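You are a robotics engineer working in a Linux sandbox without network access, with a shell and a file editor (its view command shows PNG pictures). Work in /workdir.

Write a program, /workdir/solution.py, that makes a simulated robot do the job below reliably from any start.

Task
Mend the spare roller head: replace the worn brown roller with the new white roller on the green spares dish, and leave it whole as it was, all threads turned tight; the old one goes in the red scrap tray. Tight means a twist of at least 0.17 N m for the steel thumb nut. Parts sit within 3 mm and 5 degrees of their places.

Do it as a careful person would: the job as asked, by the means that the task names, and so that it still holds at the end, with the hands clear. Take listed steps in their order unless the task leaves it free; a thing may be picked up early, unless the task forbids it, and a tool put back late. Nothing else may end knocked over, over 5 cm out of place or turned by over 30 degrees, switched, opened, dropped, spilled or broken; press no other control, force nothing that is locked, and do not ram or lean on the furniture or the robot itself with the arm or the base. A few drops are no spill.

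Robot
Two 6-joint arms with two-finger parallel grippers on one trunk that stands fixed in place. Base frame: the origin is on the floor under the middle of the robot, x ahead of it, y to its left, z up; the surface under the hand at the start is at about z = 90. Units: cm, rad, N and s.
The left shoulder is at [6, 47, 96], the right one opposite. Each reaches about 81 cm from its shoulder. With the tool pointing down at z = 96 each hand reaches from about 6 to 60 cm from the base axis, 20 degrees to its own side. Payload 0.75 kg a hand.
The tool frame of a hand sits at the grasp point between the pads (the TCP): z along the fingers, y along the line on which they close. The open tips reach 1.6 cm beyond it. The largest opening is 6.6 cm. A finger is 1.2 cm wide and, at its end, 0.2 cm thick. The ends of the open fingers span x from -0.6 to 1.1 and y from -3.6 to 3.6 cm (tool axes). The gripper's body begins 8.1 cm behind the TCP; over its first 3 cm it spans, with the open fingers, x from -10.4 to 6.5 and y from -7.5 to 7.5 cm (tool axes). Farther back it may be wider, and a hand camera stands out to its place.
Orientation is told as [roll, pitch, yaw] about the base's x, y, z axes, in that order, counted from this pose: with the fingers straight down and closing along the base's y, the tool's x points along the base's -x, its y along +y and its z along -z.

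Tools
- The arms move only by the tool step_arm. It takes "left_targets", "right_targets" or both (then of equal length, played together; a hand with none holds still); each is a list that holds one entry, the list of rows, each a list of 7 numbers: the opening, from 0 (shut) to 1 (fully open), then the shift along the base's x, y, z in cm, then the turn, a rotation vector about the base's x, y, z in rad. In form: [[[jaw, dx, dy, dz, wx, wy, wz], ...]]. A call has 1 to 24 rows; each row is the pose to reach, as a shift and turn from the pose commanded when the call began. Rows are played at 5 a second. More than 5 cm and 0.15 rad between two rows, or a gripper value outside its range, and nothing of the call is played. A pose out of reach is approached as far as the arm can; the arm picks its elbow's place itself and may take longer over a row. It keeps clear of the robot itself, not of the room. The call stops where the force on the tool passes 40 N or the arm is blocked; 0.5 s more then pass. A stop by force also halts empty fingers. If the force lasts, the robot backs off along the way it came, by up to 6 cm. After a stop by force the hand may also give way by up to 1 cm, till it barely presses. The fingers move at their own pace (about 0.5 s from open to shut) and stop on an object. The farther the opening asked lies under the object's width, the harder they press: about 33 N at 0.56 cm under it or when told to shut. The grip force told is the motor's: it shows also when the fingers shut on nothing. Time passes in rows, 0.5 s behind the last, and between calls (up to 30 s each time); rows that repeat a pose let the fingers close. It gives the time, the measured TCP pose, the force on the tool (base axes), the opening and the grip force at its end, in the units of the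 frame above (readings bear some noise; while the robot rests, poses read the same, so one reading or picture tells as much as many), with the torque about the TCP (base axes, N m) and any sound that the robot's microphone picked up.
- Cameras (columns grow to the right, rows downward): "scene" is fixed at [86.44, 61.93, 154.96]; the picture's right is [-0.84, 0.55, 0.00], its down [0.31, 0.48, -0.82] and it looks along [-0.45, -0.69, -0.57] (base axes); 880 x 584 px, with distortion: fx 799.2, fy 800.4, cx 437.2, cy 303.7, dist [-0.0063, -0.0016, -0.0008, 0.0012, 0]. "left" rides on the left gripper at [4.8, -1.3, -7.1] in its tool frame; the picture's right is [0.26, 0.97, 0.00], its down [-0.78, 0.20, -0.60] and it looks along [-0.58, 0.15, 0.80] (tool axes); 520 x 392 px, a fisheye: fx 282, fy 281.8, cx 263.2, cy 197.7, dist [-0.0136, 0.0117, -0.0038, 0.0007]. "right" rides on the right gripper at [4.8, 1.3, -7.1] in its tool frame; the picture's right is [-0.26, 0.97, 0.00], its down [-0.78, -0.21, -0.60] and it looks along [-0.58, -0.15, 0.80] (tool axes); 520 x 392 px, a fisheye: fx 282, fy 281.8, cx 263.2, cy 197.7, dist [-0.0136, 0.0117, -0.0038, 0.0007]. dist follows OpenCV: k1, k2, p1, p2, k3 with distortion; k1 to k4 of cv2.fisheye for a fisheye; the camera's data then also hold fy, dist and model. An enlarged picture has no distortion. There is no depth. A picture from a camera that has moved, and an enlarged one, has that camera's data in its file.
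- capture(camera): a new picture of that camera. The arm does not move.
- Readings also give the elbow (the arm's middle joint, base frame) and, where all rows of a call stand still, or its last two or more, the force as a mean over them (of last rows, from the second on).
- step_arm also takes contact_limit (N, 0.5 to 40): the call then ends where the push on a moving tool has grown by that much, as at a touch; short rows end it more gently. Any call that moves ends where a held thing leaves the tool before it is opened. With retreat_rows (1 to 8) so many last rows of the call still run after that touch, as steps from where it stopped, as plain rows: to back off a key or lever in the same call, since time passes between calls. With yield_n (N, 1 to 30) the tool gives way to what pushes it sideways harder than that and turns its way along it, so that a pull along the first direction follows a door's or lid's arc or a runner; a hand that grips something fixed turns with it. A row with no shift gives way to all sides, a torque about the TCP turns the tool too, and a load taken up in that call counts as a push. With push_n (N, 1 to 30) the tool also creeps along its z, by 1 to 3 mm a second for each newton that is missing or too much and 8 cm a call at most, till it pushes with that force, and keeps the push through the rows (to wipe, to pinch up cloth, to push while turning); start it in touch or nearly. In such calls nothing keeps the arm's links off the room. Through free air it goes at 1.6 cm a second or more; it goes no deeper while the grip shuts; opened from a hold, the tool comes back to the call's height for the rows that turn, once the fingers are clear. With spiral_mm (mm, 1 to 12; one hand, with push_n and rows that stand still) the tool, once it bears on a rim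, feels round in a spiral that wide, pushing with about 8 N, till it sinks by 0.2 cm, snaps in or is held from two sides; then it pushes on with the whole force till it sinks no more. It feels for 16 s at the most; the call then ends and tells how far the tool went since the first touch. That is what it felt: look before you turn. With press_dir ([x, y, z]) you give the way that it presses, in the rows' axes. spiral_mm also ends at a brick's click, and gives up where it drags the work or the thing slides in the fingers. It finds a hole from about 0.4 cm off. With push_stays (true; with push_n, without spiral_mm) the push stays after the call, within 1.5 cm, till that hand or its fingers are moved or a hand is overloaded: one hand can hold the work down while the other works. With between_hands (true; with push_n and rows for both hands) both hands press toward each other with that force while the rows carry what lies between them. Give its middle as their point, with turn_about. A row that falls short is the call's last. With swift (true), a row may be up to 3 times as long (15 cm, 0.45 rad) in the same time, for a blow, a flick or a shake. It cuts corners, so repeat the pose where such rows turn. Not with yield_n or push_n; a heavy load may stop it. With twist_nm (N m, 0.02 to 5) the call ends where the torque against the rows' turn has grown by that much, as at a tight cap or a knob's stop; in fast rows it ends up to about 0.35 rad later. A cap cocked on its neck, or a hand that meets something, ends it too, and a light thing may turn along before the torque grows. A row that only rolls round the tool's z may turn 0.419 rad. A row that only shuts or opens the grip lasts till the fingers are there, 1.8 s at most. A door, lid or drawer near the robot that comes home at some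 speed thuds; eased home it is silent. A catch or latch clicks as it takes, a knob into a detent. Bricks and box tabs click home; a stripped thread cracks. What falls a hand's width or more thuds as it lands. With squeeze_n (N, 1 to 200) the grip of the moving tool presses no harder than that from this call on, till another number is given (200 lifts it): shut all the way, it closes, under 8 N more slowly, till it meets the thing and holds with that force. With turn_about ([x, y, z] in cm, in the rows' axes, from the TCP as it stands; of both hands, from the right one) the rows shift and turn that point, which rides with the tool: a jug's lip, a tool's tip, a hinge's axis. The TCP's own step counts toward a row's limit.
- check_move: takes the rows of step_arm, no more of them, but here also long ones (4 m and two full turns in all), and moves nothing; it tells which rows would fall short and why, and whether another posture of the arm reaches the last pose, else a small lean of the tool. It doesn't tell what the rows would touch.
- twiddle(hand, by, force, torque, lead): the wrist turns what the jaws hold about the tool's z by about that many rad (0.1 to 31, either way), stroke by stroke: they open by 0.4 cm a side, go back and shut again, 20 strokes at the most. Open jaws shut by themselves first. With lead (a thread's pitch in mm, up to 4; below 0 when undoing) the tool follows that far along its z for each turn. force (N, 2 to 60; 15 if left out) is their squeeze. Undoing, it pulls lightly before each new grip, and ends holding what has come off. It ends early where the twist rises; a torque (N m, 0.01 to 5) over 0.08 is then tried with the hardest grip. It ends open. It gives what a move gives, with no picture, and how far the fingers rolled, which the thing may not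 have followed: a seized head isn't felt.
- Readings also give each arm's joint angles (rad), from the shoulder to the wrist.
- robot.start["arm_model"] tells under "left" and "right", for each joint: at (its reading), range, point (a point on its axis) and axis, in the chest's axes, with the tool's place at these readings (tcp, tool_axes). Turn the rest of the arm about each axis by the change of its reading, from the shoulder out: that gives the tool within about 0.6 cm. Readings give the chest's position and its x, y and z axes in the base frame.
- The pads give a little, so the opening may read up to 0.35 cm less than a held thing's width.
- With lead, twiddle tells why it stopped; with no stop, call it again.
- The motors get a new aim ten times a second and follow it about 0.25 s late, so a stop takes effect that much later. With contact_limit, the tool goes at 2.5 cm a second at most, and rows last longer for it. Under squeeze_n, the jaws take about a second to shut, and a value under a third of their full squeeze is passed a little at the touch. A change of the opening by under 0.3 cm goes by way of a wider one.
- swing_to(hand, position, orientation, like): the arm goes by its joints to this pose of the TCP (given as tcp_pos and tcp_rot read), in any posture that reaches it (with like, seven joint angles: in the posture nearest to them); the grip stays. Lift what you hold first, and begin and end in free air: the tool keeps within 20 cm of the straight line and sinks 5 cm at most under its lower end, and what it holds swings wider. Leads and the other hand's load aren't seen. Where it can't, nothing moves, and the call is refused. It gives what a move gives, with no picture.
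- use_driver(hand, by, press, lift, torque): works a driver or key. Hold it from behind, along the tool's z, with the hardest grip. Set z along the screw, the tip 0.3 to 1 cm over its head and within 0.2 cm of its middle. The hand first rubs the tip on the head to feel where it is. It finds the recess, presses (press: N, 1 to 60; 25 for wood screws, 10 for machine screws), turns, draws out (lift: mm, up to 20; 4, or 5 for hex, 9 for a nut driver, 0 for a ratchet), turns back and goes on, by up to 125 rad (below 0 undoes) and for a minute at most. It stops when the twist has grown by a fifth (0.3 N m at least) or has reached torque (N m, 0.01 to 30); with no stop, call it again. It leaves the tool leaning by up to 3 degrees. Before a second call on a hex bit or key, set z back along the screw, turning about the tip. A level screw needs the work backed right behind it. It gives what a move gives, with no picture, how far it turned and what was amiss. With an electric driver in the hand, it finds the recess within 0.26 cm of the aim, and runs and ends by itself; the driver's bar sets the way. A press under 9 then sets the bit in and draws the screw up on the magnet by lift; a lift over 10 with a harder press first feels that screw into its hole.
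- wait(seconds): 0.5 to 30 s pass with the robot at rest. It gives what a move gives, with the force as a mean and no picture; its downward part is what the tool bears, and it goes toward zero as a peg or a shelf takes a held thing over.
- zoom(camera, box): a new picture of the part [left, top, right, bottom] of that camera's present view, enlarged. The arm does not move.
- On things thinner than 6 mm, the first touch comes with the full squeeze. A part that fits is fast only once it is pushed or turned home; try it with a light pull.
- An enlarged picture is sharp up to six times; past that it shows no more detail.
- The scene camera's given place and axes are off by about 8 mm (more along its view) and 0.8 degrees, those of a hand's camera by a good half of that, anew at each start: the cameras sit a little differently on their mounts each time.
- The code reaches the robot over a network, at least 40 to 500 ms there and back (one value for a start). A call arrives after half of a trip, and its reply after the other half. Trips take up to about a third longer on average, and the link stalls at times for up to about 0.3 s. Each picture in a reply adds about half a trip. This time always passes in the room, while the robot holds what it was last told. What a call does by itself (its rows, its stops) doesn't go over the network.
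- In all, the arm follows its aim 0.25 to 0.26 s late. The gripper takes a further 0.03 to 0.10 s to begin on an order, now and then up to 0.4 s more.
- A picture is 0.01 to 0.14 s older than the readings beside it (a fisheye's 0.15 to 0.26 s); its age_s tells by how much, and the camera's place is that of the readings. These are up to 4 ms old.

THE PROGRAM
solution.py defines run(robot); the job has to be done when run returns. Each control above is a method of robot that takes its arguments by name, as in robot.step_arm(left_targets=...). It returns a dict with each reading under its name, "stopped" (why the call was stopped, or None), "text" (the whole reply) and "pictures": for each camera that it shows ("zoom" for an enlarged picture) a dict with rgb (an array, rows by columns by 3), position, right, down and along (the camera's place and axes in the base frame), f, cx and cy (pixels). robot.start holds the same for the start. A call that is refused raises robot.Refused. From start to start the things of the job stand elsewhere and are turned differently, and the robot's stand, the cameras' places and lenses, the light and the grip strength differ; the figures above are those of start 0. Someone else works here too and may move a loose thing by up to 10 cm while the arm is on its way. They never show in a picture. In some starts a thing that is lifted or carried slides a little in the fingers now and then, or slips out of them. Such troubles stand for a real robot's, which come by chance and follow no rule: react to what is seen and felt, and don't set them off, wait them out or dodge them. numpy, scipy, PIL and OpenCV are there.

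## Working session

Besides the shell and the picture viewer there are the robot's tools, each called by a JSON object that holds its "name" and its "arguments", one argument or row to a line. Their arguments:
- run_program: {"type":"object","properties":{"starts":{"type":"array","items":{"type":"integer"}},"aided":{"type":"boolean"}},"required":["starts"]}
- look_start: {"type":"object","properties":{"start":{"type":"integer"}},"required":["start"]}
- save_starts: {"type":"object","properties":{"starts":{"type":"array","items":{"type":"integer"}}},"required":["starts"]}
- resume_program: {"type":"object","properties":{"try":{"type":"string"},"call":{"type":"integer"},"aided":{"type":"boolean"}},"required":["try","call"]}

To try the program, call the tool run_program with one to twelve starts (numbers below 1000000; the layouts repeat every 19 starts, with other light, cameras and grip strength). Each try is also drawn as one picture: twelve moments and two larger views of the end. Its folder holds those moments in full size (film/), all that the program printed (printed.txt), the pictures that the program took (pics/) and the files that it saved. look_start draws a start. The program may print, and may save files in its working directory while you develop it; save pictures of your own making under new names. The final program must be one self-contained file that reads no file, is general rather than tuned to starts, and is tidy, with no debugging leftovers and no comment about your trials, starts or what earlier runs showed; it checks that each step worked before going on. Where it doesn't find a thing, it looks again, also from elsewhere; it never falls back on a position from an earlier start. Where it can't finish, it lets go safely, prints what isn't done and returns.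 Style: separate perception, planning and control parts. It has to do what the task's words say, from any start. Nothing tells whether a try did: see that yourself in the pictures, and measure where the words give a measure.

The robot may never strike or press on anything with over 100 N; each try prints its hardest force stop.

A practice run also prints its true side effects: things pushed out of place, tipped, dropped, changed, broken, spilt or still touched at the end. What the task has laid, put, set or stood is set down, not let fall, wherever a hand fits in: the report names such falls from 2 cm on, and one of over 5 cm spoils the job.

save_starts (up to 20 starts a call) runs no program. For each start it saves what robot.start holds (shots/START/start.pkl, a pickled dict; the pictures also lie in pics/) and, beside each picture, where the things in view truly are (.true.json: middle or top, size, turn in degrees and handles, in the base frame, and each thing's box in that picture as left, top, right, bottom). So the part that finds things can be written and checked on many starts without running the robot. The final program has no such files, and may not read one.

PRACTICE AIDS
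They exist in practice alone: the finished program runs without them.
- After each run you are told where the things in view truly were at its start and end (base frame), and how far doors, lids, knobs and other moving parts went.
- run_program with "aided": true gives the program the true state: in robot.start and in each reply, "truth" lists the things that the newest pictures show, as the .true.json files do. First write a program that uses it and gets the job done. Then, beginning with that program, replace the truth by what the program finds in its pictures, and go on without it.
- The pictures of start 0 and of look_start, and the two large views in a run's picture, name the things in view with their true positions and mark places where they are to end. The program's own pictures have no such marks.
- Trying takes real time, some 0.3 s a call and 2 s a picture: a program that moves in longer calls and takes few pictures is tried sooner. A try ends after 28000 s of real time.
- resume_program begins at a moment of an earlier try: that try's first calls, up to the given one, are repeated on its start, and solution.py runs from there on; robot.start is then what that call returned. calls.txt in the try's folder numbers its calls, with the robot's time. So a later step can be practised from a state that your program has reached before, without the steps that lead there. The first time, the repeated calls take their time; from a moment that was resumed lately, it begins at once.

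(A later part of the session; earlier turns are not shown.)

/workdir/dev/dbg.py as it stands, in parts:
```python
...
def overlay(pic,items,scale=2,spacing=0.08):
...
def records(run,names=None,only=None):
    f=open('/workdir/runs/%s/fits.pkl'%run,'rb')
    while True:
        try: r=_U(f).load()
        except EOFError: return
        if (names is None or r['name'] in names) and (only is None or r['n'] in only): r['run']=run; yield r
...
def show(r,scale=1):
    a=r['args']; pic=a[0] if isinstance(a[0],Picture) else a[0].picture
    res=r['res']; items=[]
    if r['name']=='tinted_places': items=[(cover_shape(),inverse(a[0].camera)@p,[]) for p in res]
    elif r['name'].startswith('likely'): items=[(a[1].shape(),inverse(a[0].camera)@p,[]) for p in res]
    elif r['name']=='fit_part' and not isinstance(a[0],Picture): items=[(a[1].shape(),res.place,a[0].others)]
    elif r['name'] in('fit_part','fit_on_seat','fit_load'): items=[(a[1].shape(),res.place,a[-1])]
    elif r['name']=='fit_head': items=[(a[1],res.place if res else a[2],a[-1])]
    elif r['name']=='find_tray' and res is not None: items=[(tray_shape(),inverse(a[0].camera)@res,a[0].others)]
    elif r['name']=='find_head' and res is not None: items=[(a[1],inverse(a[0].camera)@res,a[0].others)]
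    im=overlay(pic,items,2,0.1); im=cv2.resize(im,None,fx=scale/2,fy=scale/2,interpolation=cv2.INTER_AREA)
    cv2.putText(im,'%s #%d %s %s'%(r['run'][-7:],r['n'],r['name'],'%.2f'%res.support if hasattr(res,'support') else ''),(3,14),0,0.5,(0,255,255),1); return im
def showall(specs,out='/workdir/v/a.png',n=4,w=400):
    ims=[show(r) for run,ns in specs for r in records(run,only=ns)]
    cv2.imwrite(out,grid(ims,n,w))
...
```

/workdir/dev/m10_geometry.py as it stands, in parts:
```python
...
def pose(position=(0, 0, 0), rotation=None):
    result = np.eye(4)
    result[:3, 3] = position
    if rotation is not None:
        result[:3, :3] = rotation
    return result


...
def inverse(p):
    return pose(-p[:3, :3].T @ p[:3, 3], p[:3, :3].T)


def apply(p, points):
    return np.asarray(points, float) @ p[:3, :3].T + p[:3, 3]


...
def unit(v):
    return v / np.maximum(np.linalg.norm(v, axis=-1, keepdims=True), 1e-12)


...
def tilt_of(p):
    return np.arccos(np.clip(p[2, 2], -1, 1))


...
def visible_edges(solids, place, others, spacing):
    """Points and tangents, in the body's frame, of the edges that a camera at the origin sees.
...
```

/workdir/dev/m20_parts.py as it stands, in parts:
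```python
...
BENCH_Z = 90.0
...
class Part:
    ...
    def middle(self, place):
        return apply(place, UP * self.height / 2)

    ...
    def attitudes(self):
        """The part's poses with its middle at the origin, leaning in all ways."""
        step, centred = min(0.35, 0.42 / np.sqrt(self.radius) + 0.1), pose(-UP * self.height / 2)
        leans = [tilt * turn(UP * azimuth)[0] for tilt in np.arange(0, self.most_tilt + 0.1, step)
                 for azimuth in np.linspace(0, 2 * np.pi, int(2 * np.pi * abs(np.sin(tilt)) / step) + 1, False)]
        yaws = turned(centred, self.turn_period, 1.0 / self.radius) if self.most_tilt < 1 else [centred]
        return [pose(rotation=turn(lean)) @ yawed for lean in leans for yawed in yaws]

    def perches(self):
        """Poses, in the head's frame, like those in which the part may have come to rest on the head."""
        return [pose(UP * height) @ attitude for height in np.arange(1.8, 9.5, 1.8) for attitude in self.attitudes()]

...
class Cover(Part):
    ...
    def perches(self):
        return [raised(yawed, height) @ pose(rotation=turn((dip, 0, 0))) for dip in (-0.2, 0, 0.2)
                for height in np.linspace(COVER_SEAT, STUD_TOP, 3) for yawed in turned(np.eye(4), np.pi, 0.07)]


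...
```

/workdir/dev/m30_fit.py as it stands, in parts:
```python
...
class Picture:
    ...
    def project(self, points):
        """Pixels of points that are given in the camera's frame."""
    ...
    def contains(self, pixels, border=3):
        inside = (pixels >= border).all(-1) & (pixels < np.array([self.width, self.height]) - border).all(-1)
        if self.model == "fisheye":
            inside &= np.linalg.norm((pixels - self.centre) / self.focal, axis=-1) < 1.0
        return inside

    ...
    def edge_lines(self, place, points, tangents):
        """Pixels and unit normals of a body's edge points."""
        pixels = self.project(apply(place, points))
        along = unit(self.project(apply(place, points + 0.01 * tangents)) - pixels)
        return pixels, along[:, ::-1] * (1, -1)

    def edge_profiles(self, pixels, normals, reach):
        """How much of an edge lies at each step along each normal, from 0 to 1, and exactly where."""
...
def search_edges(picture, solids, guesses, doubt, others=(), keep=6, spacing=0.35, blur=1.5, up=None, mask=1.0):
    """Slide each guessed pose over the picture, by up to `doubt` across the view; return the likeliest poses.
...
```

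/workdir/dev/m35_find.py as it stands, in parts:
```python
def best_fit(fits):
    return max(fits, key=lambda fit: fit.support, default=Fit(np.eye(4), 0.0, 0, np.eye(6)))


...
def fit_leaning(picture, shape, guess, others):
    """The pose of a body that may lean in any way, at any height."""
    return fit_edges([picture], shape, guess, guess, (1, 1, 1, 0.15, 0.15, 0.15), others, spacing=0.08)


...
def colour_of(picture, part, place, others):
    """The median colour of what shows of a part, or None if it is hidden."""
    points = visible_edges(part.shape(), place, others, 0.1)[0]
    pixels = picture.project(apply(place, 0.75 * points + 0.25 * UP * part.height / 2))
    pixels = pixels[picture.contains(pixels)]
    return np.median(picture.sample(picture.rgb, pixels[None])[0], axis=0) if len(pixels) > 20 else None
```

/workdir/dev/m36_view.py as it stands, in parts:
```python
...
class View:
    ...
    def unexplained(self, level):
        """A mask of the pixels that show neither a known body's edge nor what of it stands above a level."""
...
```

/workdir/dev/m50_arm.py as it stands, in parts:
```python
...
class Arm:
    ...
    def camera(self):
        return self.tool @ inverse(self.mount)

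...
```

```bash
cd /workdir/dev; head -60 ../runs/035_start41/log.txt | cut -c1-220; cat > /tmp/a.py <<'E'
exec(open('dbg.py').read())
showall([('035_start41',[2,5])],n=2,w=640)
for r in records('035_start41'):
    if r['n']<14: print(r['n'],r['name'])
E
python /tmp/a.py; cat m10_geometry.py | sed -n 1,237p
```

```text
STEP 2 take the thumb nut off | call 81 t 277 real 549
   head sup 0.51 1209 [-0.083  0.119 -0.097] [0.015 0.507 0.028] True #0
   seat thumb nut sup 0.11 146 [-0.01  -0.031  1.088 -0.    -0.     0.   ] [136. 138. 133.] #1
      fit same 0.12 244
      fit resting 0.11 210 tilt 1.57
      fit leaning 0.46 258 tilt 1.68 z 89.92
   part thumb nut sup 0.46 258 tilt 1.68 [31.659  4.789 91.232] [ 0.017  0.275  0.143  3.125 -0.023 -0.191] [70. 69. 66.] #3
      fit same 0.13 164
      fit resting 0.16 124 tilt 1.57
      fit leaning 0.25 103 tilt 1.05 z 90.55
   part thumb nut sup 0.25 103 tilt 1.05 [31.309  6.855 91.758] [ 0.399 -0.494  0.177 -1.041 -1.493  0.625] [66. 65. 62.] #4
      fit same 0.36 249
      fit resting 0.20 245 tilt 1.57
      fit leaning 0.47 250 tilt 2.53 z 101.75
   part thumb nut sup 0.47 250 tilt 2.53 [ 49.122   9.22  103.111] [ 0.593 -0.925  2.039  2.631  0.621 -1.587] [48. 49. 52.] #6
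      fit same 0.47 248
      fit resting 0.13 250 tilt 1.56
      fit leaning 0.35 254 tilt 1.68 z 92.22
   part thumb nut sup 0.47 248 tilt 1.40 [37.502  9.641 94.774] [-0.171  0.831  0.049 -2.988 -0.022 -0.533] [112. 106.  93.] #7
      fit same 0.35 268
      fit resting 0.20 221 tilt 1.57
      fit leaning 0.36 250 tilt 0.73 z 100.62
   part thumb nut sup 0.35 268 tilt 2.53 [ 51.088  12.022 101.651] [ 0.449  0.179 -0.274 -1.762  0.377 -2.545] [52. 53. 55.] #8
      fit same 0.49 247
      fit resting 0.06 212 tilt 3.14
      fit leaning 0.55 260 tilt 2.45 z 98.03
   part thumb nut sup 0.49 247 tilt 0.69 [ 48.612  12.744 101.276] [-0.059 -0.425 -0.006 -0.106  0.003 -0.13 ] [177. 167. 148.] #9
   head sup 0.50 1267 [ 0.07  -0.072 -0.04 ] [-0.078  0.576  0.896] False #10
   seat thumb nut sup 0.14 185 [-0.03   0.082 -0.029 -0.001 -0.    -0.   ] [120.  130.5 138. ] #11
      fit same 0.22 205
      fit resting 0.40 85 tilt 1.57
      fit leaning 0.33 241 tilt 1.61 z 91.60
   part thumb nut sup 0.33 241 tilt 1.61 [37.941  9.905 92.859] [ 0.025  0.197  1.538  3.133 -0.078  0.064] [111. 105.  91.] #13
      fit same 0.20 205
      fit resting 0.41 85 tilt 1.57
      fit leaning 0.32 242 tilt 1.61 z 91.73
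   part thumb nut sup 0.32 242 tilt 1.61 [37.933  7.696 92.995] [-0.067 -0.04   1.676  3.123  0.057  0.069] [110. 103.  88.] #14
      fit same 0.35 274
      fit resting 0.16 243 tilt 1.57
      fit leaning 0.46 271 tilt 1.41 z 87.16
   part thumb nut sup 0.35 274 tilt 1.70 [33.636 12.886 91.085] [ 0.06  -0.144  0.1    2.849 -0.029 -0.391] [177.5 168.  148. ] #16
      fit same 0.47 248
      fit resting 0.17 250 tilt 1.56
      fit leaning 0.23 184 tilt 0.30 z 94.34
   part thumb nut sup 0.47 248 tilt 1.29 [40.59   4.811 95.689] [-0.025 -0.371 -0.012  2.96  -0.026  0.835] [238.5 239.  239. ] #17
      fit same 0.43 183
      fit resting 0.19 95 tilt 1.57
      fit leaning 0.63 202 tilt 0.70 z 99.46
   part thumb nut sup 0.63 202 tilt 0.70 [ 52.397   8.494 100.544] [-0.454  0.038 -1.91  -0.209  3.108  0.203] [42. 43. 46.] #18
      fit same 0.15 250
      fit resting 0.09 234 tilt 1.57
      fit leaning 0.32 249 tilt 1.46 z 93.37
   part thumb nut sup 0.32 249 tilt 1.46 [34.729 12.905 94.623] [ 2.075 -0.472 -0.602  0.217  2.961  0.907] [160. 152. 133.] #19
      fit same 0.30 240
      fit resting 0.17 198 tilt 1.57
      fit leaning 0.49 246 tilt 0.81 z 99.41
   part thumb nut sup 0.49 246 tilt 0.81 [ 52.16    8.107 100.498] [-0.302 -0.387  0.015  0.001  0.113  0.002] [181. 171. 150.] #20
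      fit same 0.56 269
      fit resting 0.55 269 tilt 1.58
      fit leaning 0.64 282 tilt 1.52 z 86.37
0 fit_head
1 fit_on_seat
2 likely_places
3 fit_part
4 fit_part
5 likely_perches
6 fit_part
7 fit_part
8 fit_part
9 fit_part
10 fit_head
11 fit_on_seat
12 likely_places
13 fit_part
from functools import partial
from itertools import chain

import cv2
import numpy as np
from scipy.linalg import block_diag
from scipy.spatial import ConvexHull
from scipy.spatial.transform import Rotation

# ======================================================================================
# Geometry. Lengths are in cm, angles in rad; a pose is a 4 x 4 matrix.
# ======================================================================================

UP = np.array([0.0, 0.0, 1.0])
TOOL_DOWN = np.diag([-1.0, 1.0, -1.0])


def turn(vector):
    return Rotation.from_rotvec(vector).as_matrix()


def turn_vector(matrix):
    return Rotation.from_matrix(matrix).as_rotvec()


def pose(position=(0, 0, 0), rotation=None):
    result = np.eye(4)
    result[:3, 3] = position
    if rotation is not None:
        result[:3, :3] = rotation
    return result


def upright(x, y, z, yaw=0.0):
    return pose((x, y, z), turn(UP * yaw))


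def inverse(p):
    return pose(-p[:3, :3].T @ p[:3, 3], p[:3, :3].T)


def apply(p, points):
    return np.asarray(points, float) @ p[:3, :3].T + p[:3, 3]


def nudge(vector):
    """The pose for a shift and a rotation vector, given as six numbers."""
    return pose(vector[:3], turn(vector[3:]))


def as_vector(p):
    return np.r_[p[:3, 3], turn_vector(p[:3, :3])]


def adjoint(p):
    """The matrix that carries a small shift and turn from a pose's own frame to its parent's."""
    rotation = p[:3, :3]
    return np.block([[rotation, np.cross(p[:3, 3], rotation.T).T], [np.zeros((3, 3)), rotation]])


def unit(v):
    return v / np.maximum(np.linalg.norm(v, axis=-1, keepdims=True), 1e-12)


def wrap(angle, period=2 * np.pi):
    return (angle + period / 2) % period - period / 2


def yaw_of(p):
    return np.arctan2(p[1, 0], p[0, 0])


def tilt_of(p):
    return np.arccos(np.clip(p[2, 2], -1, 1))


def pose_error(target, actual):
    """Shift and turn, in the base's axes, that lead from one pose to another."""
    return np.r_[target[:3, 3] - actual[:3, 3], turn_vector(target[:3, :3] @ actual[:3, :3].T)]


def shifted(p, error):
    return pose(p[:3, 3] + error[:3], turn(error[3:]) @ p[:3, :3])


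def raised(p, height):
    return pose(UP * height) @ p


def levelled(p):
    return upright(*p[:3, 3], yaw_of(p))


def course(start, end, pace, swivel=0.125):
    """Poses of the tool in a straight line, `pace` and `swivel` apart at most: its z swings, and it rolls about that."""
    axis = np.cross(start[:3, 2], end[:3, 2])
    swing = unit(axis) * np.arctan2(np.linalg.norm(axis), start[:3, 2] @ end[:3, 2])
    shift, roll = (end - start)[:3, 3], yaw_of((turn(swing) @ start[:3, :3]).T @ end[:3, :3])
    count = int(max(np.linalg.norm(shift) / pace, np.linalg.norm([*swing, roll]) / swivel)) + 1
    return [pose(start[:3, 3] + share * shift, turn(share * swing) @ start[:3, :3] @ turn(share * roll * UP))
            for share in np.arange(1, count + 1) / count]


def turned(p, period, step):
    """A pose turned about the vertical, step by step through a period."""
    return [upright(0, 0, 0, yaw) @ p for yaw in np.arange(0, max(period - 0.01, 0.01), step)]


# ======================================================================================
# Shapes: solids that yield their edges, block sight lines and tell how far off they are
# ======================================================================================


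def line_samples(a, b, spacing):
    a, b = np.asarray(a, float), np.asarray(b, float)
    count = max(2, int(np.linalg.norm(b - a) / spacing))
    share = (np.arange(count)[:, None] + 0.5) / count
    return a + share * (b - a), np.tile(unit(b - a), (count, 1))


def circle_samples(centre, radius, spacing):
    count = max(12, int(2 * np.pi * radius / spacing))
    angle = np.arange(count) * 2 * np.pi / count
    cos, sin, zero = np.cos(angle), np.sin(angle), np.zeros(count)
    return np.c_[cos, sin, zero] * radius + centre, np.c_[-sin, cos, zero]


class Cylinder:
    """An upright cylinder; `edges` names those that show: top, foot, sides."""

    def __init__(self, x, y, radius, foot, top, edges="top foot sides", opaque=True):
        self.centre, self.radius, self.foot, self.top = np.array([x, y], float), radius, foot, top
        self.edges, self.opaque = edges, opaque

    def samples(self, eye, spacing):
        found = [circle_samples((*self.centre, z), self.radius, spacing)
                 for name, z in (("top", self.top), ("foot", self.foot)) if name in self.edges]
        to_eye = eye[:2] - self.centre
        distance = np.linalg.norm(to_eye)
        if "sides" in self.edges and distance > 1.3 * self.radius:
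            for sign in (-1, 1):
                angle = np.arctan2(to_eye[1], to_eye[0]) + sign * np.arccos(self.radius / distance)
                rim = self.centre + self.radius * np.array([np.cos(angle), np.sin(angle)])
                found.append(line_samples((*rim, self.foot), (*rim, self.top), spacing))
        return found

    def blocks(self, points, eye, margin):
        ray = eye - points
        start = points[:, :2] - self.centre
        a = (ray[:, :2] ** 2).sum(1) + 1e-12
        b = (start * ray[:, :2]).sum(1)
        root = b * b - a * ((start ** 2).sum(1) - max(self.radius + margin, 0) ** 2)
        half = np.sqrt(np.maximum(root, 0))
        rise = np.where(np.abs(ray[:, 2]) < 1e-9, 1e-9, ray[:, 2])
        low, high = (self.foot - margin - points[:, 2]) / rise, (self.top + margin - points[:, 2]) / rise
        enter = np.maximum(np.maximum((-b - half) / a, np.minimum(low, high)), 0)
        leave = np.minimum(np.minimum((-b + half) / a, np.maximum(low, high)), 1)
        return (root > 0) & (enter < leave)

    def distance(self, points):
        return np.maximum(np.linalg.norm(points[..., :2] - self.centre, axis=-1) - self.radius, points[..., 2] - self.top)


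class Hull:
    """The convex hull of some corners; `lines` are the edges that show."""

    def __init__(self, corners, lines=(), opaque=True):
        self.planes = np.unique(ConvexHull(corners).equations.round(9), axis=0)
        self.lines, self.opaque = lines, opaque

    def samples(self, eye, spacing):
        return [line_samples(a, b, spacing) for a, b in self.lines]

    def blocks(self, points, eye, margin):
        outside = points @ self.planes[:, :3].T + self.planes[:, 3] - margin
        rate = (eye - points) @ self.planes[:, :3].T
        rate = np.where(np.abs(rate) < 1e-9, 1e-9, rate)
        crossing = -outside / rate
        enter = np.where(rate < 0, crossing, 0).max(1).clip(min=0)
        leave = np.where(rate > 0, crossing, 1).min(1).clip(max=1)
        return enter < leave

    def distance(self, points):
        return (points @ self.planes[:, :3].T + self.planes[:, 3]).max(-1)


def prism(outline, foot, top, edges="top foot sides", opaque=True):
    low, high = [(*p, foot) for p in outline], [(*p, top) for p in outline]
    lines = []
    for name, ring in (("top", high), ("foot", low)):
        if name in edges:
            lines += zip(ring, ring[1:] + ring[:1])
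    if "sides" in edges:
        lines += zip(low, high)
    return Hull(low + high, lines, opaque)


def slab(half_x, half_y, foot, top, **options):
    outline = [(half_x, half_y), (-half_x, half_y), (-half_x, -half_y), (half_x, -half_y)]
    return prism(outline, foot, top, **options)


def ring(x, y, radius, z):
    return Cylinder(x, y, radius, z, z, "top", opaque=False)


def hidden(points, eye, solids, margin):
    blocked = np.zeros(len(points), bool)
    for solid in solids:
        if solid.opaque:
            blocked |= solid.blocks(points, eye, margin)
    return blocked


def room(points, bodies):
    """How far each point is from the nearest of some bodies, given as (solids, pose)."""
    distances = []
    for solids, place in bodies:
        local = apply(inverse(place), points)
        distances += [solid.distance(local) for solid in solids]
    return np.min(distances, axis=0)


def visible_edges(solids, place, others, spacing):
    """Points and tangents, in the body's frame, of the edges that a camera at the origin sees.

    `others` lists (solids, pose in the camera's frame, margin) of what may stand in front.
    """
    eye = inverse(place)[:3, 3]
    found = [(p, t, np.full(len(p), 100 * i + j)) for i, solid in enumerate(solids)
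             for j, (p, t) in enumerate(solid.samples(eye, spacing))]
    points, tangents, groups = (np.concatenate(column) for column in zip(*found))
    keep = ~hidden(points, eye, solids, -0.03)
    for other, other_place, margin in others:
        back = inverse(other_place)
        keep &= ~hidden(apply(back @ place, points), back[:3, 3], other, margin)
    return points[keep], tangents[keep], groups[keep]
```

View /workdir/v/a.png

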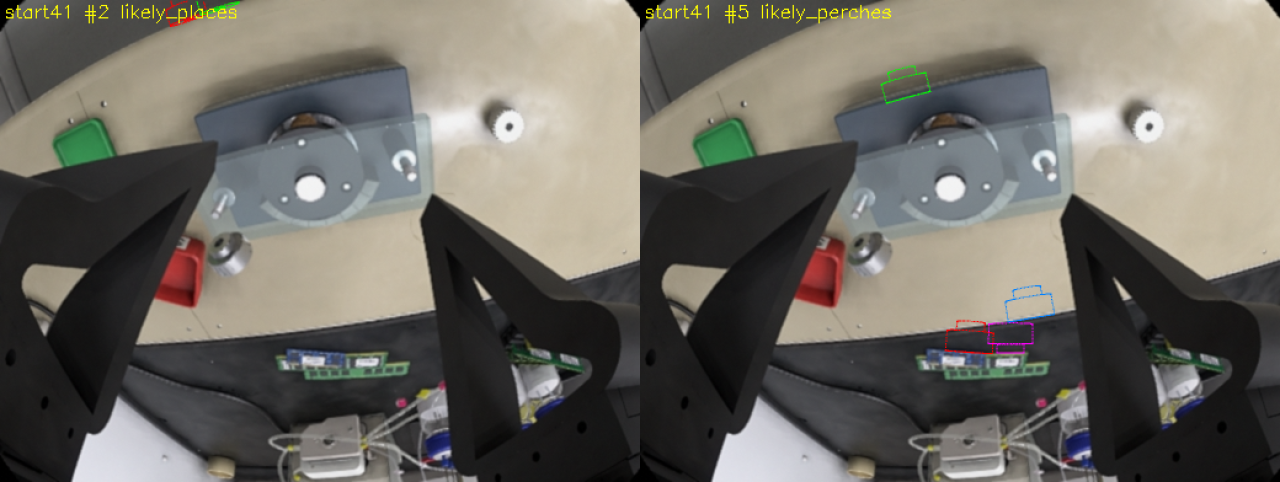

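```bash
cd /workdir/dev; cat > /tmp/a.py <<'E'
exec(open('dbg.py').read())
import time
r=next(records('035_start41',only=[5]))
view,part,head=r['args']
back=inverse(view.camera)
true=np.array([45.4,4.7,98.6])
print(view.picture.project(apply(back,true)), head[:3,3])
mask=view.unexplained(BENCH_Z+10)
t=time.time()
found = search_edges(view.picture, part.shape(), [back @ head @ perch for perch in part.perches()], 9.0, keep=2000, spacing=2 * part.grain, blur=1.2, mask=mask)
print(len(part.perches()),len(found),time.time()-t)
eye=view.camera[:3,3]
for i,p in enumerate(found):
    m=part.middle(view.camera@p)
    off=np.linalg.norm(np.cross(m-eye,unit(true-eye)))
    if off<0.8: print(i,m,tilt_of(view.camera@p))
    if i>400: break
g=search_edges(view.picture,part.shape(),[back@pose(true)@a for a in part.attitudes()],1.0,view.others,6,0.1)
fits=[fit_leaning(view.picture,part.shape(),p,view.others) for p in g]
for f in fits: print(f.support,f.count,part.middle(view.camera@f.place),tilt_of(view.camera@f.place))
b=best_fit(fits)
im=overlay(view.picture,[(part.shape(),b.place,view.others)],3)
m=cv2.resize((view.picture.rgb[:,:,::-1]*(0.3+0.7*mask[...,None])).astype(np.uint8),None,fx=3,fy=3)
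cv2.imwrite('/workdir/v/a.png',np.hstack([im[300:800,350:900],m[300:800,350:900]]))
E
python /tmp/a.py
```

```text
[182.609 203.382] [43.121 10.183 90.   ]
540 1080 3.862051248550415
143 [45.706  4.616 98.623] 1.01302402300259
184 [46.748  2.875 95.881] 1.058298581278618
192 [46.845  4.201 97.459] 1.5958506126126597
194 [47.059  3.275 95.874] 2.1674422585083706
196 [46.808  3.84  97.625] 0.36777690318456974
198 [45.658  5.03  98.374] 0.46000181930273665
202 [44.969  5.549 99.766] 1.5250516067204398
203 [46.506  4.548 97.041] 0.655950887449805
216 [45.768  3.68  96.99 ] 1.0194792269974873
217 [44.913  4.238 98.287] 0.9903245042346778
218 [45.864  5.127 98.472] 1.458561053462247
222 [47.751  3.542 96.223] 1.6205934365718353
223 [47.677  3.085 96.415] 0.3760586995954066
232 [45.678  5.091 98.359] 0.639232274239582
237 [44.993  5.358 99.884] 1.3077204253833161
246 [44.064  4.922 99.481] 0.9491362594920606
247 [47.088  3.35  95.854] 2.431288631065459
248 [45.494  5.057 98.248] 0.3998201111148529
255 [44.804  5.521 99.663] 0.5865925257363425
258 [45.803  3.468 97.129] 1.4012407208953461
265 [45.526  4.854 98.372] 1.7095107863365335
268 [44.679  5.355 99.661] 1.7362925316066962
269 [46.428  4.493 97.013] 0.48492154057219233
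272 [46.754  3.33  95.642] 0.9924864280016933
275 [44.797  5.391 99.725] 0.9656461657824342
280 [46.784  3.099 95.783] 2.248949968776951
286 [45.914  3.725 97.061] 2.2518011881738578
287 [46.786  3.096 95.785] 1.1349541224839534
293 [45.761  5.009 98.458] 0.9243612524009065
297 [ 43.177   5.541 100.638] 0.9000845747167326
303 [44.922  4.243 98.29 ] 1.3639624974534528
306 [44.991  5.606 99.754] 1.4315901397238464
310 [46.026  4.129 96.924] 0.5586262866114466
313 [47.802  3.223 96.433] 1.362911099035139
319 [44.58   5.497 99.52 ] 0.27663487617329147
322 [46.697  2.893 95.837] 1.424789240061162
323 [46.364  4.499 96.967] 0.3778678563390834
329 [44.919  5.554 99.728] 0.8884944894391446
331 [44.021  4.936 99.446] 1.322541121048849
340 [45.554  4.779 98.429] 0.8694195952636724
344 [46.864  3.834 97.67 ] 2.9203480876080317
348 [46.845  3.39  95.67 ] 0.541164478019744
351 [45.79   4.806 98.583] 1.3400750119764069
362 [46.895  3.903 97.655] 1.391816809736759
366 [46.597  3.131 95.643] 0.21785209720013526
370 [45.683  5.093 98.361] 1.8487740510608184
372 [45.448  4.802 98.344] 0.6618982476771627
373 [46.814  3.017 95.847] 2.1282971112840414
374 [46.483  4.338 97.129] 1.6821541060346041
375 [47.68   3.086 96.417] 0.710644320237782
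376 [44.678  5.478 99.597] 1.865954902307684
377 [45.74   4.816 98.542] 1.3721153115918299
378 [45.578  4.98  98.344] 1.1487856217082806
379 [46.65   4.595 97.12 ] 0.9532792494864577
384 [44.864  4.249 98.249] 0.9005350620773065
386 [47.362  3.532 95.95 ] 1.2028750814361464
388 [46.805  3.7   97.701] 0.7165944575106393
396 [45.734  4.812 98.54 ] 2.7693076328622315
399 [44.92   5.431 99.792] 2.9077176740581034
0.5664927971320468 222 [46.192  4.706 98.133] 1.4082392816003197
0.596029726567668 251 [45.587  4.705 98.434] 1.7093544247091255
0.42610002341035247 140 [45.708  3.967 96.78 ] 0.6742577929771284
0.35948199294038585 226 [43.714  5.11  99.902] 0.8649963018027752
0.4709402360097584 249 [46.989  3.402 98.849] 1.3704452691334144
0.2847400855937055 244 [45.827  4.265 97.643] 2.033539347867153
```

View /workdir/v/a.png

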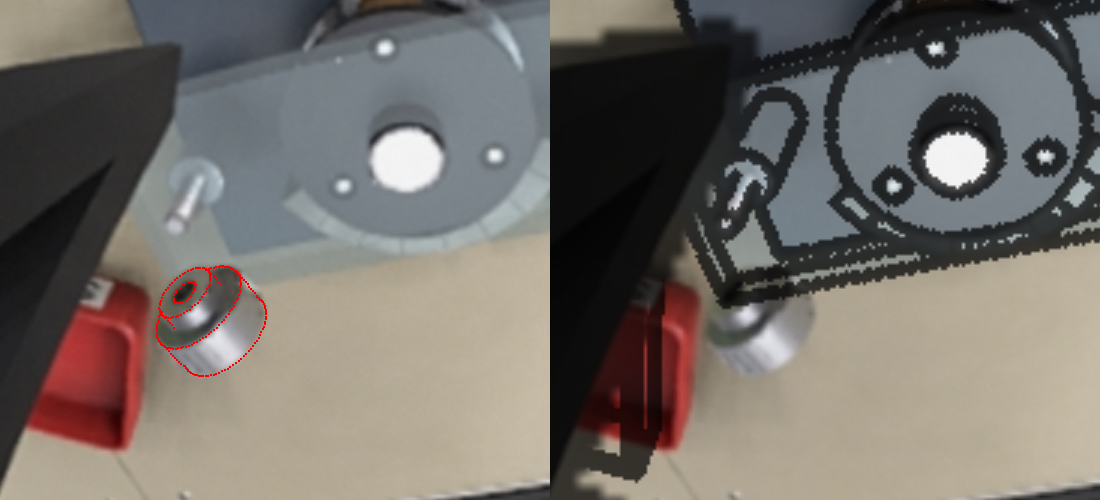

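```bash
cd /workdir/dev; ls ../runs | sed 's/_start.*//' | sort | uniq -c | tail -16; cat > /tmp/a.py <<'E'
exec(open('dbg.py').read())
import collections
for run in sorted(os.listdir('/workdir/runs')):
    if run<'028' or not os.path.exists('/workdir/runs/%s/fits.pkl'%run): continue
    c=collections.Counter(); tr=0
    try:
        for r in records(run):
            c[r['name']]+=1; tr+=r['truth'] is not None
    except Exception as e: print(run,'ERR',repr(e)[:80])
    print(run,c['fit_part'],c['likely_places'],c['likely_perches'],tr)
E
timeout 550 python /tmp/a.py
```

```text
      4 020
      6 021
      8 022
      3 023
      1 024
      5 025
      6 026
      6 027
      1 028
      6 029
      1 030
     12 031
      8 032
     12 033
      1 034
      1 035
028_start11 0 0 0 0
029_start11 23 3 0 90
029_start14 21 2 0 77
029_start18 43 11 0 119
029_start4 73 3 5 165
029_start8 52 14 2 139
029_start9 8 41 0 79
030_start11 0 0 0 4
031_start19 13 1 0 70
031_start20 20 3 0 79
031_start21 30 4 0 95
031_start22 18 3 0 84
031_start23 13 1 0 72
031_start24 25 4 0 97
031_start25 16 1 0 82
031_start26 18 3 0 79
031_start27 37 5 2 69
031_start28 16 1 0 79
031_start29 16 1 0 79
031_start30 16 1 0 77
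032_start13 160 40 2 259
032_start16 32 5 2 106
032_start18 42 11 1 75
032_start2 41 11 0 71
032_start27 26 3 0 97
032_start3 163 49 4 237
032_start5 44 80 0 159
032_start9 65 1 0 152
033_start31 28 7 0 0
033_start32 16 2 0 0
033_start33 16 2 0 0
033_start34 13 1 0 0
033_start35 13 1 0 0
033_start36 13 1 0 0
033_start37 19 3 0 0
033_start38 17 3 0 0
033_start39 18 3 0 0
033_start40 15 1 0 0
033_start41 137 60 0 0
033_start42 13 1 0 0
034_start37 0 0 0 0
035_start41 212 68 10 0
```

```bash
cd /workdir/dev; cat > /tmp/a.py <<'E'
exec(open('dbg.py').read())
rows=[]
def measures(pic,part,place,others):
    p,t,g=visible_edges(part.shape(),place,others,0.08)
    px,n=pic.edge_lines(place,p,t); s=pic.contains(px)
    if s.sum()<8: return None
    st,off=pic.edge_profiles(px[s],n[s],4)
    sup=(st*np.exp(-0.5*(off/1.2)**2)).max(1)
    return sup,np.arctan2(n[s,1],n[s,0])%np.pi,g[s]
for run in sorted(os.listdir('/workdir/runs')):
    if run<'029' or not os.path.exists('/workdir/runs/%s/fits.pkl'%run): continue
    for r in records(run,['fit_part']):
        view,part,place,doubt=r['args'][:4]
        if isinstance(view,Picture): continue
        fit=r['res']; mid=part.middle(view.camera@fit.place)
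        key={'Nut':'nut','Cover':'cover','Plate':'plate','Roller':'roller'}[type(part).__name__]
        if r['truth'] is not None:
            d=min([np.linalg.norm(mid-t['centre']) for t in r['truth'][1] if key in t['name'] and 'head' not in t['name']],default=9)
        elif run.endswith('start41'): d=np.linalg.norm(mid-(45.4,4.7,98.6)) if part.lost else 0
        else: d=0 if not part.lost else -1
        m=measures(view.picture,part,fit.place,view.others)
        if m is None: continue
        rows.append(dict(run=run,n=r['n'],key=key,d=d,sup=fit.support,count=fit.count,m=m,mid=mid,lost=part.lost,tilt=tilt_of(view.camera@fit.place),col=colour_of(view.picture,part,fit.place,view.others)))
pickle.dump(rows,open('/tmp/rows.pkl','wb')); print(len(rows))
E
timeout 570 python /tmp/a.py
cat > /tmp/b.py <<'E'
import pickle,numpy as np
rows=pickle.load(open('/tmp/rows.pkl','rb'))
np.set_printoptions(precision=2,suppress=True,linewidth=160)
def bal(m):
    s,a,g=m; b=(np.round(a*4/np.pi).astype(int))%4
    return (np.sqrt(np.bincount(b,s,4)*np.bincount(b,minlength=4)).sum()/len(s))**2
def eig(m):
    s,a,g=m; n=np.c_[np.cos(a),np.sin(a)]
    from scipy.linalg import eigh
    return eigh((n*s[:,None]).T@n,n.T@n+1e-6*np.eye(2),eigvals_only=True)[0]
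for key in('nut','roller','plate','cover'):
    T=[r for r in rows if r['key']==key and 0<=r['d']<1.2 and r['sup']>.4]; F=[r for r in rows if r['key']==key and r['d']>2.5 and r['sup']>.4 and r['lost']]
    print(key,len(T),len(F))
    for name,f in(('lin',lambda r:r['sup']),('bal',lambda r:bal(r['m'])),('eig',lambda r:eig(r['m']))):
        t=np.array([f(r) for r in T]); ff=np.array([f(r) for r in F]) if F else np.zeros(1)
        print('  ',name,'true',np.percentile(t,[0,2,5,10,25,50]),'false',np.percentile(ff,[50,75,90,95,98,100]),'auc %.3f'%(t[:,None]>ff).mean())
E
python /tmp/b.py
```

```text
1561
nut 189 472
   lin true [0.4  0.46 0.52 0.57 0.61 0.65] false [0.5  0.55 0.59 0.6  0.65 0.89] auc 0.926
   bal true [0.3  0.36 0.39 0.46 0.56 0.62] false [0.42 0.47 0.51 0.54 0.57 0.87] auc 0.910
   eig true [0.   0.01 0.28 0.42 0.52 0.57] false [0.01 0.02 0.11 0.23 0.39 0.81] auc 0.968
roller 168 54
   lin true [0.52 0.62 0.63 0.67 0.73 0.77] false [0.49 0.55 0.62 0.64 0.83 0.89] auc 0.961
   bal true [0.41 0.57 0.6  0.63 0.7  0.77] false [0.38 0.43 0.52 0.61 0.82 0.89] auc 0.963
   eig true [0.05 0.52 0.55 0.59 0.65 0.73] false [0.02 0.07 0.24 0.33 0.76 0.88] auc 0.965
plate 61 37
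   lin true [0.69 0.72 0.73 0.75 0.76 0.8 ] false [0.71 0.73 0.75 0.76 0.76 0.77] auc 0.951
   bal true [0.69 0.72 0.73 0.75 0.76 0.8 ] false [0.65 0.67 0.69 0.69 0.7  0.7 ] auc 0.998
   eig true [0.63 0.67 0.69 0.7  0.74 0.78] false [0.02 0.03 0.04 0.07 0.12 0.14] auc 1.000
cover 22 117
   lin true [0.61 0.61 0.61 0.64 0.66 0.7 ] false [0.64 0.72 0.76 0.78 0.81 0.83] auc 0.693
   bal true [0.6  0.6  0.61 0.64 0.66 0.7 ] false [0.63 0.71 0.76 0.77 0.8  0.83] auc 0.707
   eig true [0.52 0.55 0.58 0.61 0.62 0.66] false [0.53 0.67 0.72 0.75 0.77 0.8 ] auc 0.745
```

```bash
cd /workdir/dev; cat >> /tmp/b.py <<'E'
L=[r for r in rows if 0<=r['d']<1.2 and r['sup']>.4 and eig(r['m'])<0.4]
for r in L: print('T',r['run'],r['n'],r['key'],'%.2f %.2f d %.2f tilt %.2f'%(r['sup'],eig(r['m']),r['d'],r['tilt']),r['mid'],r['lost'])
L2=[r for r in rows if r['d']>2.5 and r['sup']>.45 and eig(r['m'])>0.3 and r['key']!='cover' and r['lost']]
for r in L2: print('F',r['run'],r['n'],r['key'],'%.2f %.2f d %.2f tilt %.2f'%(r['sup'],eig(r['m']),r['d'],r['tilt']),r['mid'],r['lost'])
import os; os.chdir('/workdir/dev'); exec(open('dbg.py').read())
showall([(r['run'],[r['n']]) for r in L[:12]+L2[::2][:12]],n=6,w=240)
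E
python /tmp/b.py | tail -n +17
```

```text
T 031_start27 59 nut 0.52 0.40 d 0.66 tilt 1.58 [47.57 22.46 91.18] True
T 032_start16 78 nut 0.70 0.35 d 0.99 tilt 0.01 [46.5  14.85 91.07] False
T 032_start16 80 nut 0.66 0.29 d 0.55 tilt 0.30 [46.72 14.67 90.93] True
T 032_start27 22 nut 0.69 0.34 d 0.74 tilt 0.01 [50.2  22.55 90.99] False
T 032_start27 79 nut 0.69 0.36 d 0.76 tilt 0.01 [50.2  22.57 91.03] False
T 032_start3 102 nut 0.56 0.24 d 0.36 tilt 0.20 [43.45 24.15 90.44] True
T 033_start37 35 roller 0.52 0.05 d 0.00 tilt 0.95 [35.87 20.97 92.37] False
T 033_start41 107 nut 0.47 0.00 d 0.00 tilt 1.33 [31.54 51.7  93.5 ] False
T 033_start41 175 nut 0.46 0.01 d 0.00 tilt 1.47 [31.21 27.55 91.68] False
T 033_start41 210 nut 0.42 0.01 d 0.00 tilt 1.33 [32.24 25.17 93.21] False
T 035_start41 63 nut 0.47 0.03 d 0.00 tilt 0.69 [41.26  5.79 94.32] False
T 035_start41 64 nut 0.40 0.28 d 0.00 tilt 1.09 [41.49  5.23 94.5 ] False
T 035_start41 105 nut 0.45 0.02 d 0.00 tilt 1.35 [38.44 -5.13 90.35] False
T 035_start41 119 nut 0.46 0.02 d 0.00 tilt 1.34 [38.75 -5.12 90.25] False
T 035_start41 310 nut 0.53 0.01 d 0.00 tilt 2.52 [32.72 14.52 91.53] False
T 035_start41 311 nut 0.53 0.01 d 0.00 tilt 2.52 [32.67 14.05 91.55] False
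F 029_start8 57 nut 0.50 0.41 d 52.77 tilt 0.84 [41.55 72.95 90.4 ] True
F 032_start13 125 nut 0.56 0.32 d 52.06 tilt 0.83 [33.48 72.65 90.84] True
F 032_start13 146 nut 0.50 0.30 d 27.63 tilt 1.92 [36.92 -5.41 90.88] True
F 032_start13 177 nut 0.53 0.51 d 5.21 tilt 1.57 [41.25 16.68 91.21] True
F 032_start13 178 nut 0.51 0.47 d 52.52 tilt 0.83 [33.26 73.07 90.74] True
F 032_start16 48 roller 0.64 0.30 d 3.43 tilt 1.38 [36.2  -6.06 93.48] True
F 032_start3 25 nut 0.51 0.42 d 17.64 tilt 1.72 [ 43.41   4.   102.11] True
F 032_start3 81 nut 0.82 0.81 d 15.89 tilt 1.76 [ 44.69   3.05 101.23] True
F 032_start3 201 nut 0.45 0.37 d 48.01 tilt 0.87 [41.55 72.17 90.96] True
F 032_start5 64 roller 0.65 0.38 d 24.62 tilt 0.69 [75.08 17.87 90.56] True
F 033_start41 8 roller 0.89 0.88 d 10.23 tilt 0.01 [41.46 -0.77 90.9 ] True
F 033_start41 9 roller 0.84 0.78 d 9.98 tilt 0.00 [41.5  -0.82 91.26] True
F 033_start41 63 nut 0.60 0.59 d 7.90 tilt 1.52 [50.81  4.52 92.85] True
F 033_start41 66 nut 0.60 0.59 d 8.38 tilt 1.52 [51.21  4.65 92.56] True
F 035_start41 39 nut 0.50 0.46 d 67.86 tilt 0.80 [42.03 72.03 90.88] True
F 035_start41 149 nut 0.55 0.54 d 68.24 tilt 0.81 [41.94 72.38 90.64] True
F 035_start41 207 nut 0.54 0.53 d 68.06 tilt 0.81 [42.   72.24 90.93] True
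F 035_start41 218 nut 0.49 0.30 d 43.05 tilt 1.57 [ 64.67 -32.95  90.57] True
F 035_start41 267 nut 0.45 0.30 d 7.77 tilt 1.57 [47.16  3.2  91.18] True
```

View /workdir/v/a.png

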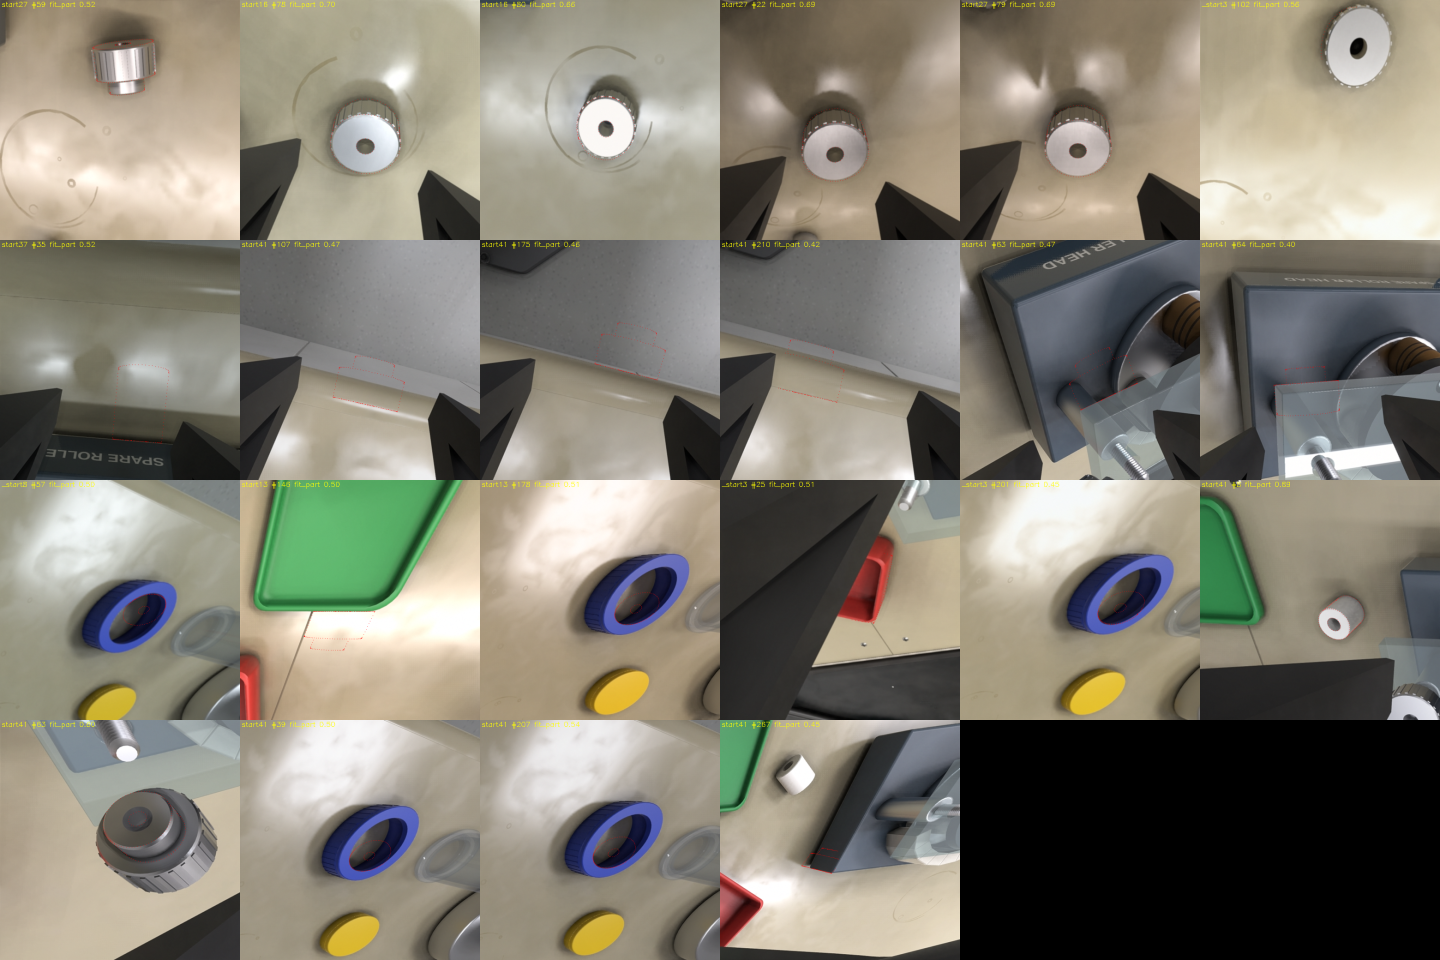

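```bash
cd /workdir/dev; mkdir -p old5; cp m[0-9]*.py old5/
cat > /tmp/a.py <<'E'
exec(open('dbg.py').read())
from scipy.linalg import eigh
import collections
res=collections.defaultdict(list)
def measures(pic,shape,place,others,sp):
    p,t,g=visible_edges(shape,place,others,sp)
    px,n=pic.edge_lines(place,p,t); s=pic.contains(px)
    if s.sum()<8: return None
    st,off=pic.edge_profiles(px[s],n[s],4); n=n[s]
    sup=(st*np.exp(-0.5*(off/1.2)**2)).max(1)
    return sup.mean(),eigh((n*sup[:,None]).T@n,n.T@n+1e-6*np.eye(2),eigvals_only=True)[0]
for run in sorted(os.listdir('/workdir/runs')):
    if not run.startswith(('031','033')): continue
    for r in records(run,['fit_head','fit_load','fit_on_seat']):
        a=r['args']; fit=r['res']
        if fit is None or fit.support<0.3: continue
        m=measures(a[0],a[1] if r['name']=='fit_head' else a[1].shape(),fit.place,a[-1],0.2 if r['name']=='fit_head' else 0.08)
        if m: res[r['name'],'' if r['name']=='fit_head' else type(a[1]).__name__].append((m[1]/m[0],run,r['n'],fit.support))
for k,v in res.items():
    v.sort(); print(k,len(v),np.percentile([x[0] for x in v],[0,2,10,50]),[(x[1][-7:],x[2],round(x[3],2)) for x in v[:2]])
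E
timeout 570 python /tmp/a.py
```

```text
('fit_head', '') 496 [0.7   0.723 0.776 0.911] [('start29', 63, np.float64(0.46)), ('start19', 56, np.float64(0.45))]
('fit_on_seat', 'Nut') 146 [0.818 0.886 0.897 0.941] [('start35', 59, np.float64(0.6)), ('start34', 67, np.float64(0.58))]
('fit_load', 'Nut') 193 [0.673 0.695 0.849 0.922] [('start27', 49, np.float64(0.63)), ('start27', 42, np.float64(0.62))]
('fit_load', 'Cover') 111 [0.639 0.744 0.806 0.91 ] [('start36', 49, np.float64(0.69)), ('start29', 57, np.float64(0.74))]
('fit_load', 'Plate') 111 [0.811 0.854 0.901 0.951] [('start30', 23, np.float64(0.62)), ('start25', 51, np.float64(0.63))]
('fit_load', 'Roller') 128 [0.724 0.775 0.809 0.89 ] [('start31', 53, np.float64(0.64)), ('start36', 28, np.float64(0.71))]
('fit_on_seat', 'Roller') 22 [0.802 0.804 0.832 0.905] [('start19', 37, np.float64(0.7)), ('start32', 45, np.float64(0.78))]
('fit_on_seat', 'Plate') 22 [0.917 0.924 0.936 0.959] [('start28', 53, np.float64(0.68)), ('start23', 46, np.float64(0.68))]
('fit_on_seat', 'Cover') 23 [0.819 0.826 0.849 0.928] [('start28', 60, np.float64(0.76)), ('start24', 32, np.float64(0.78))]
```

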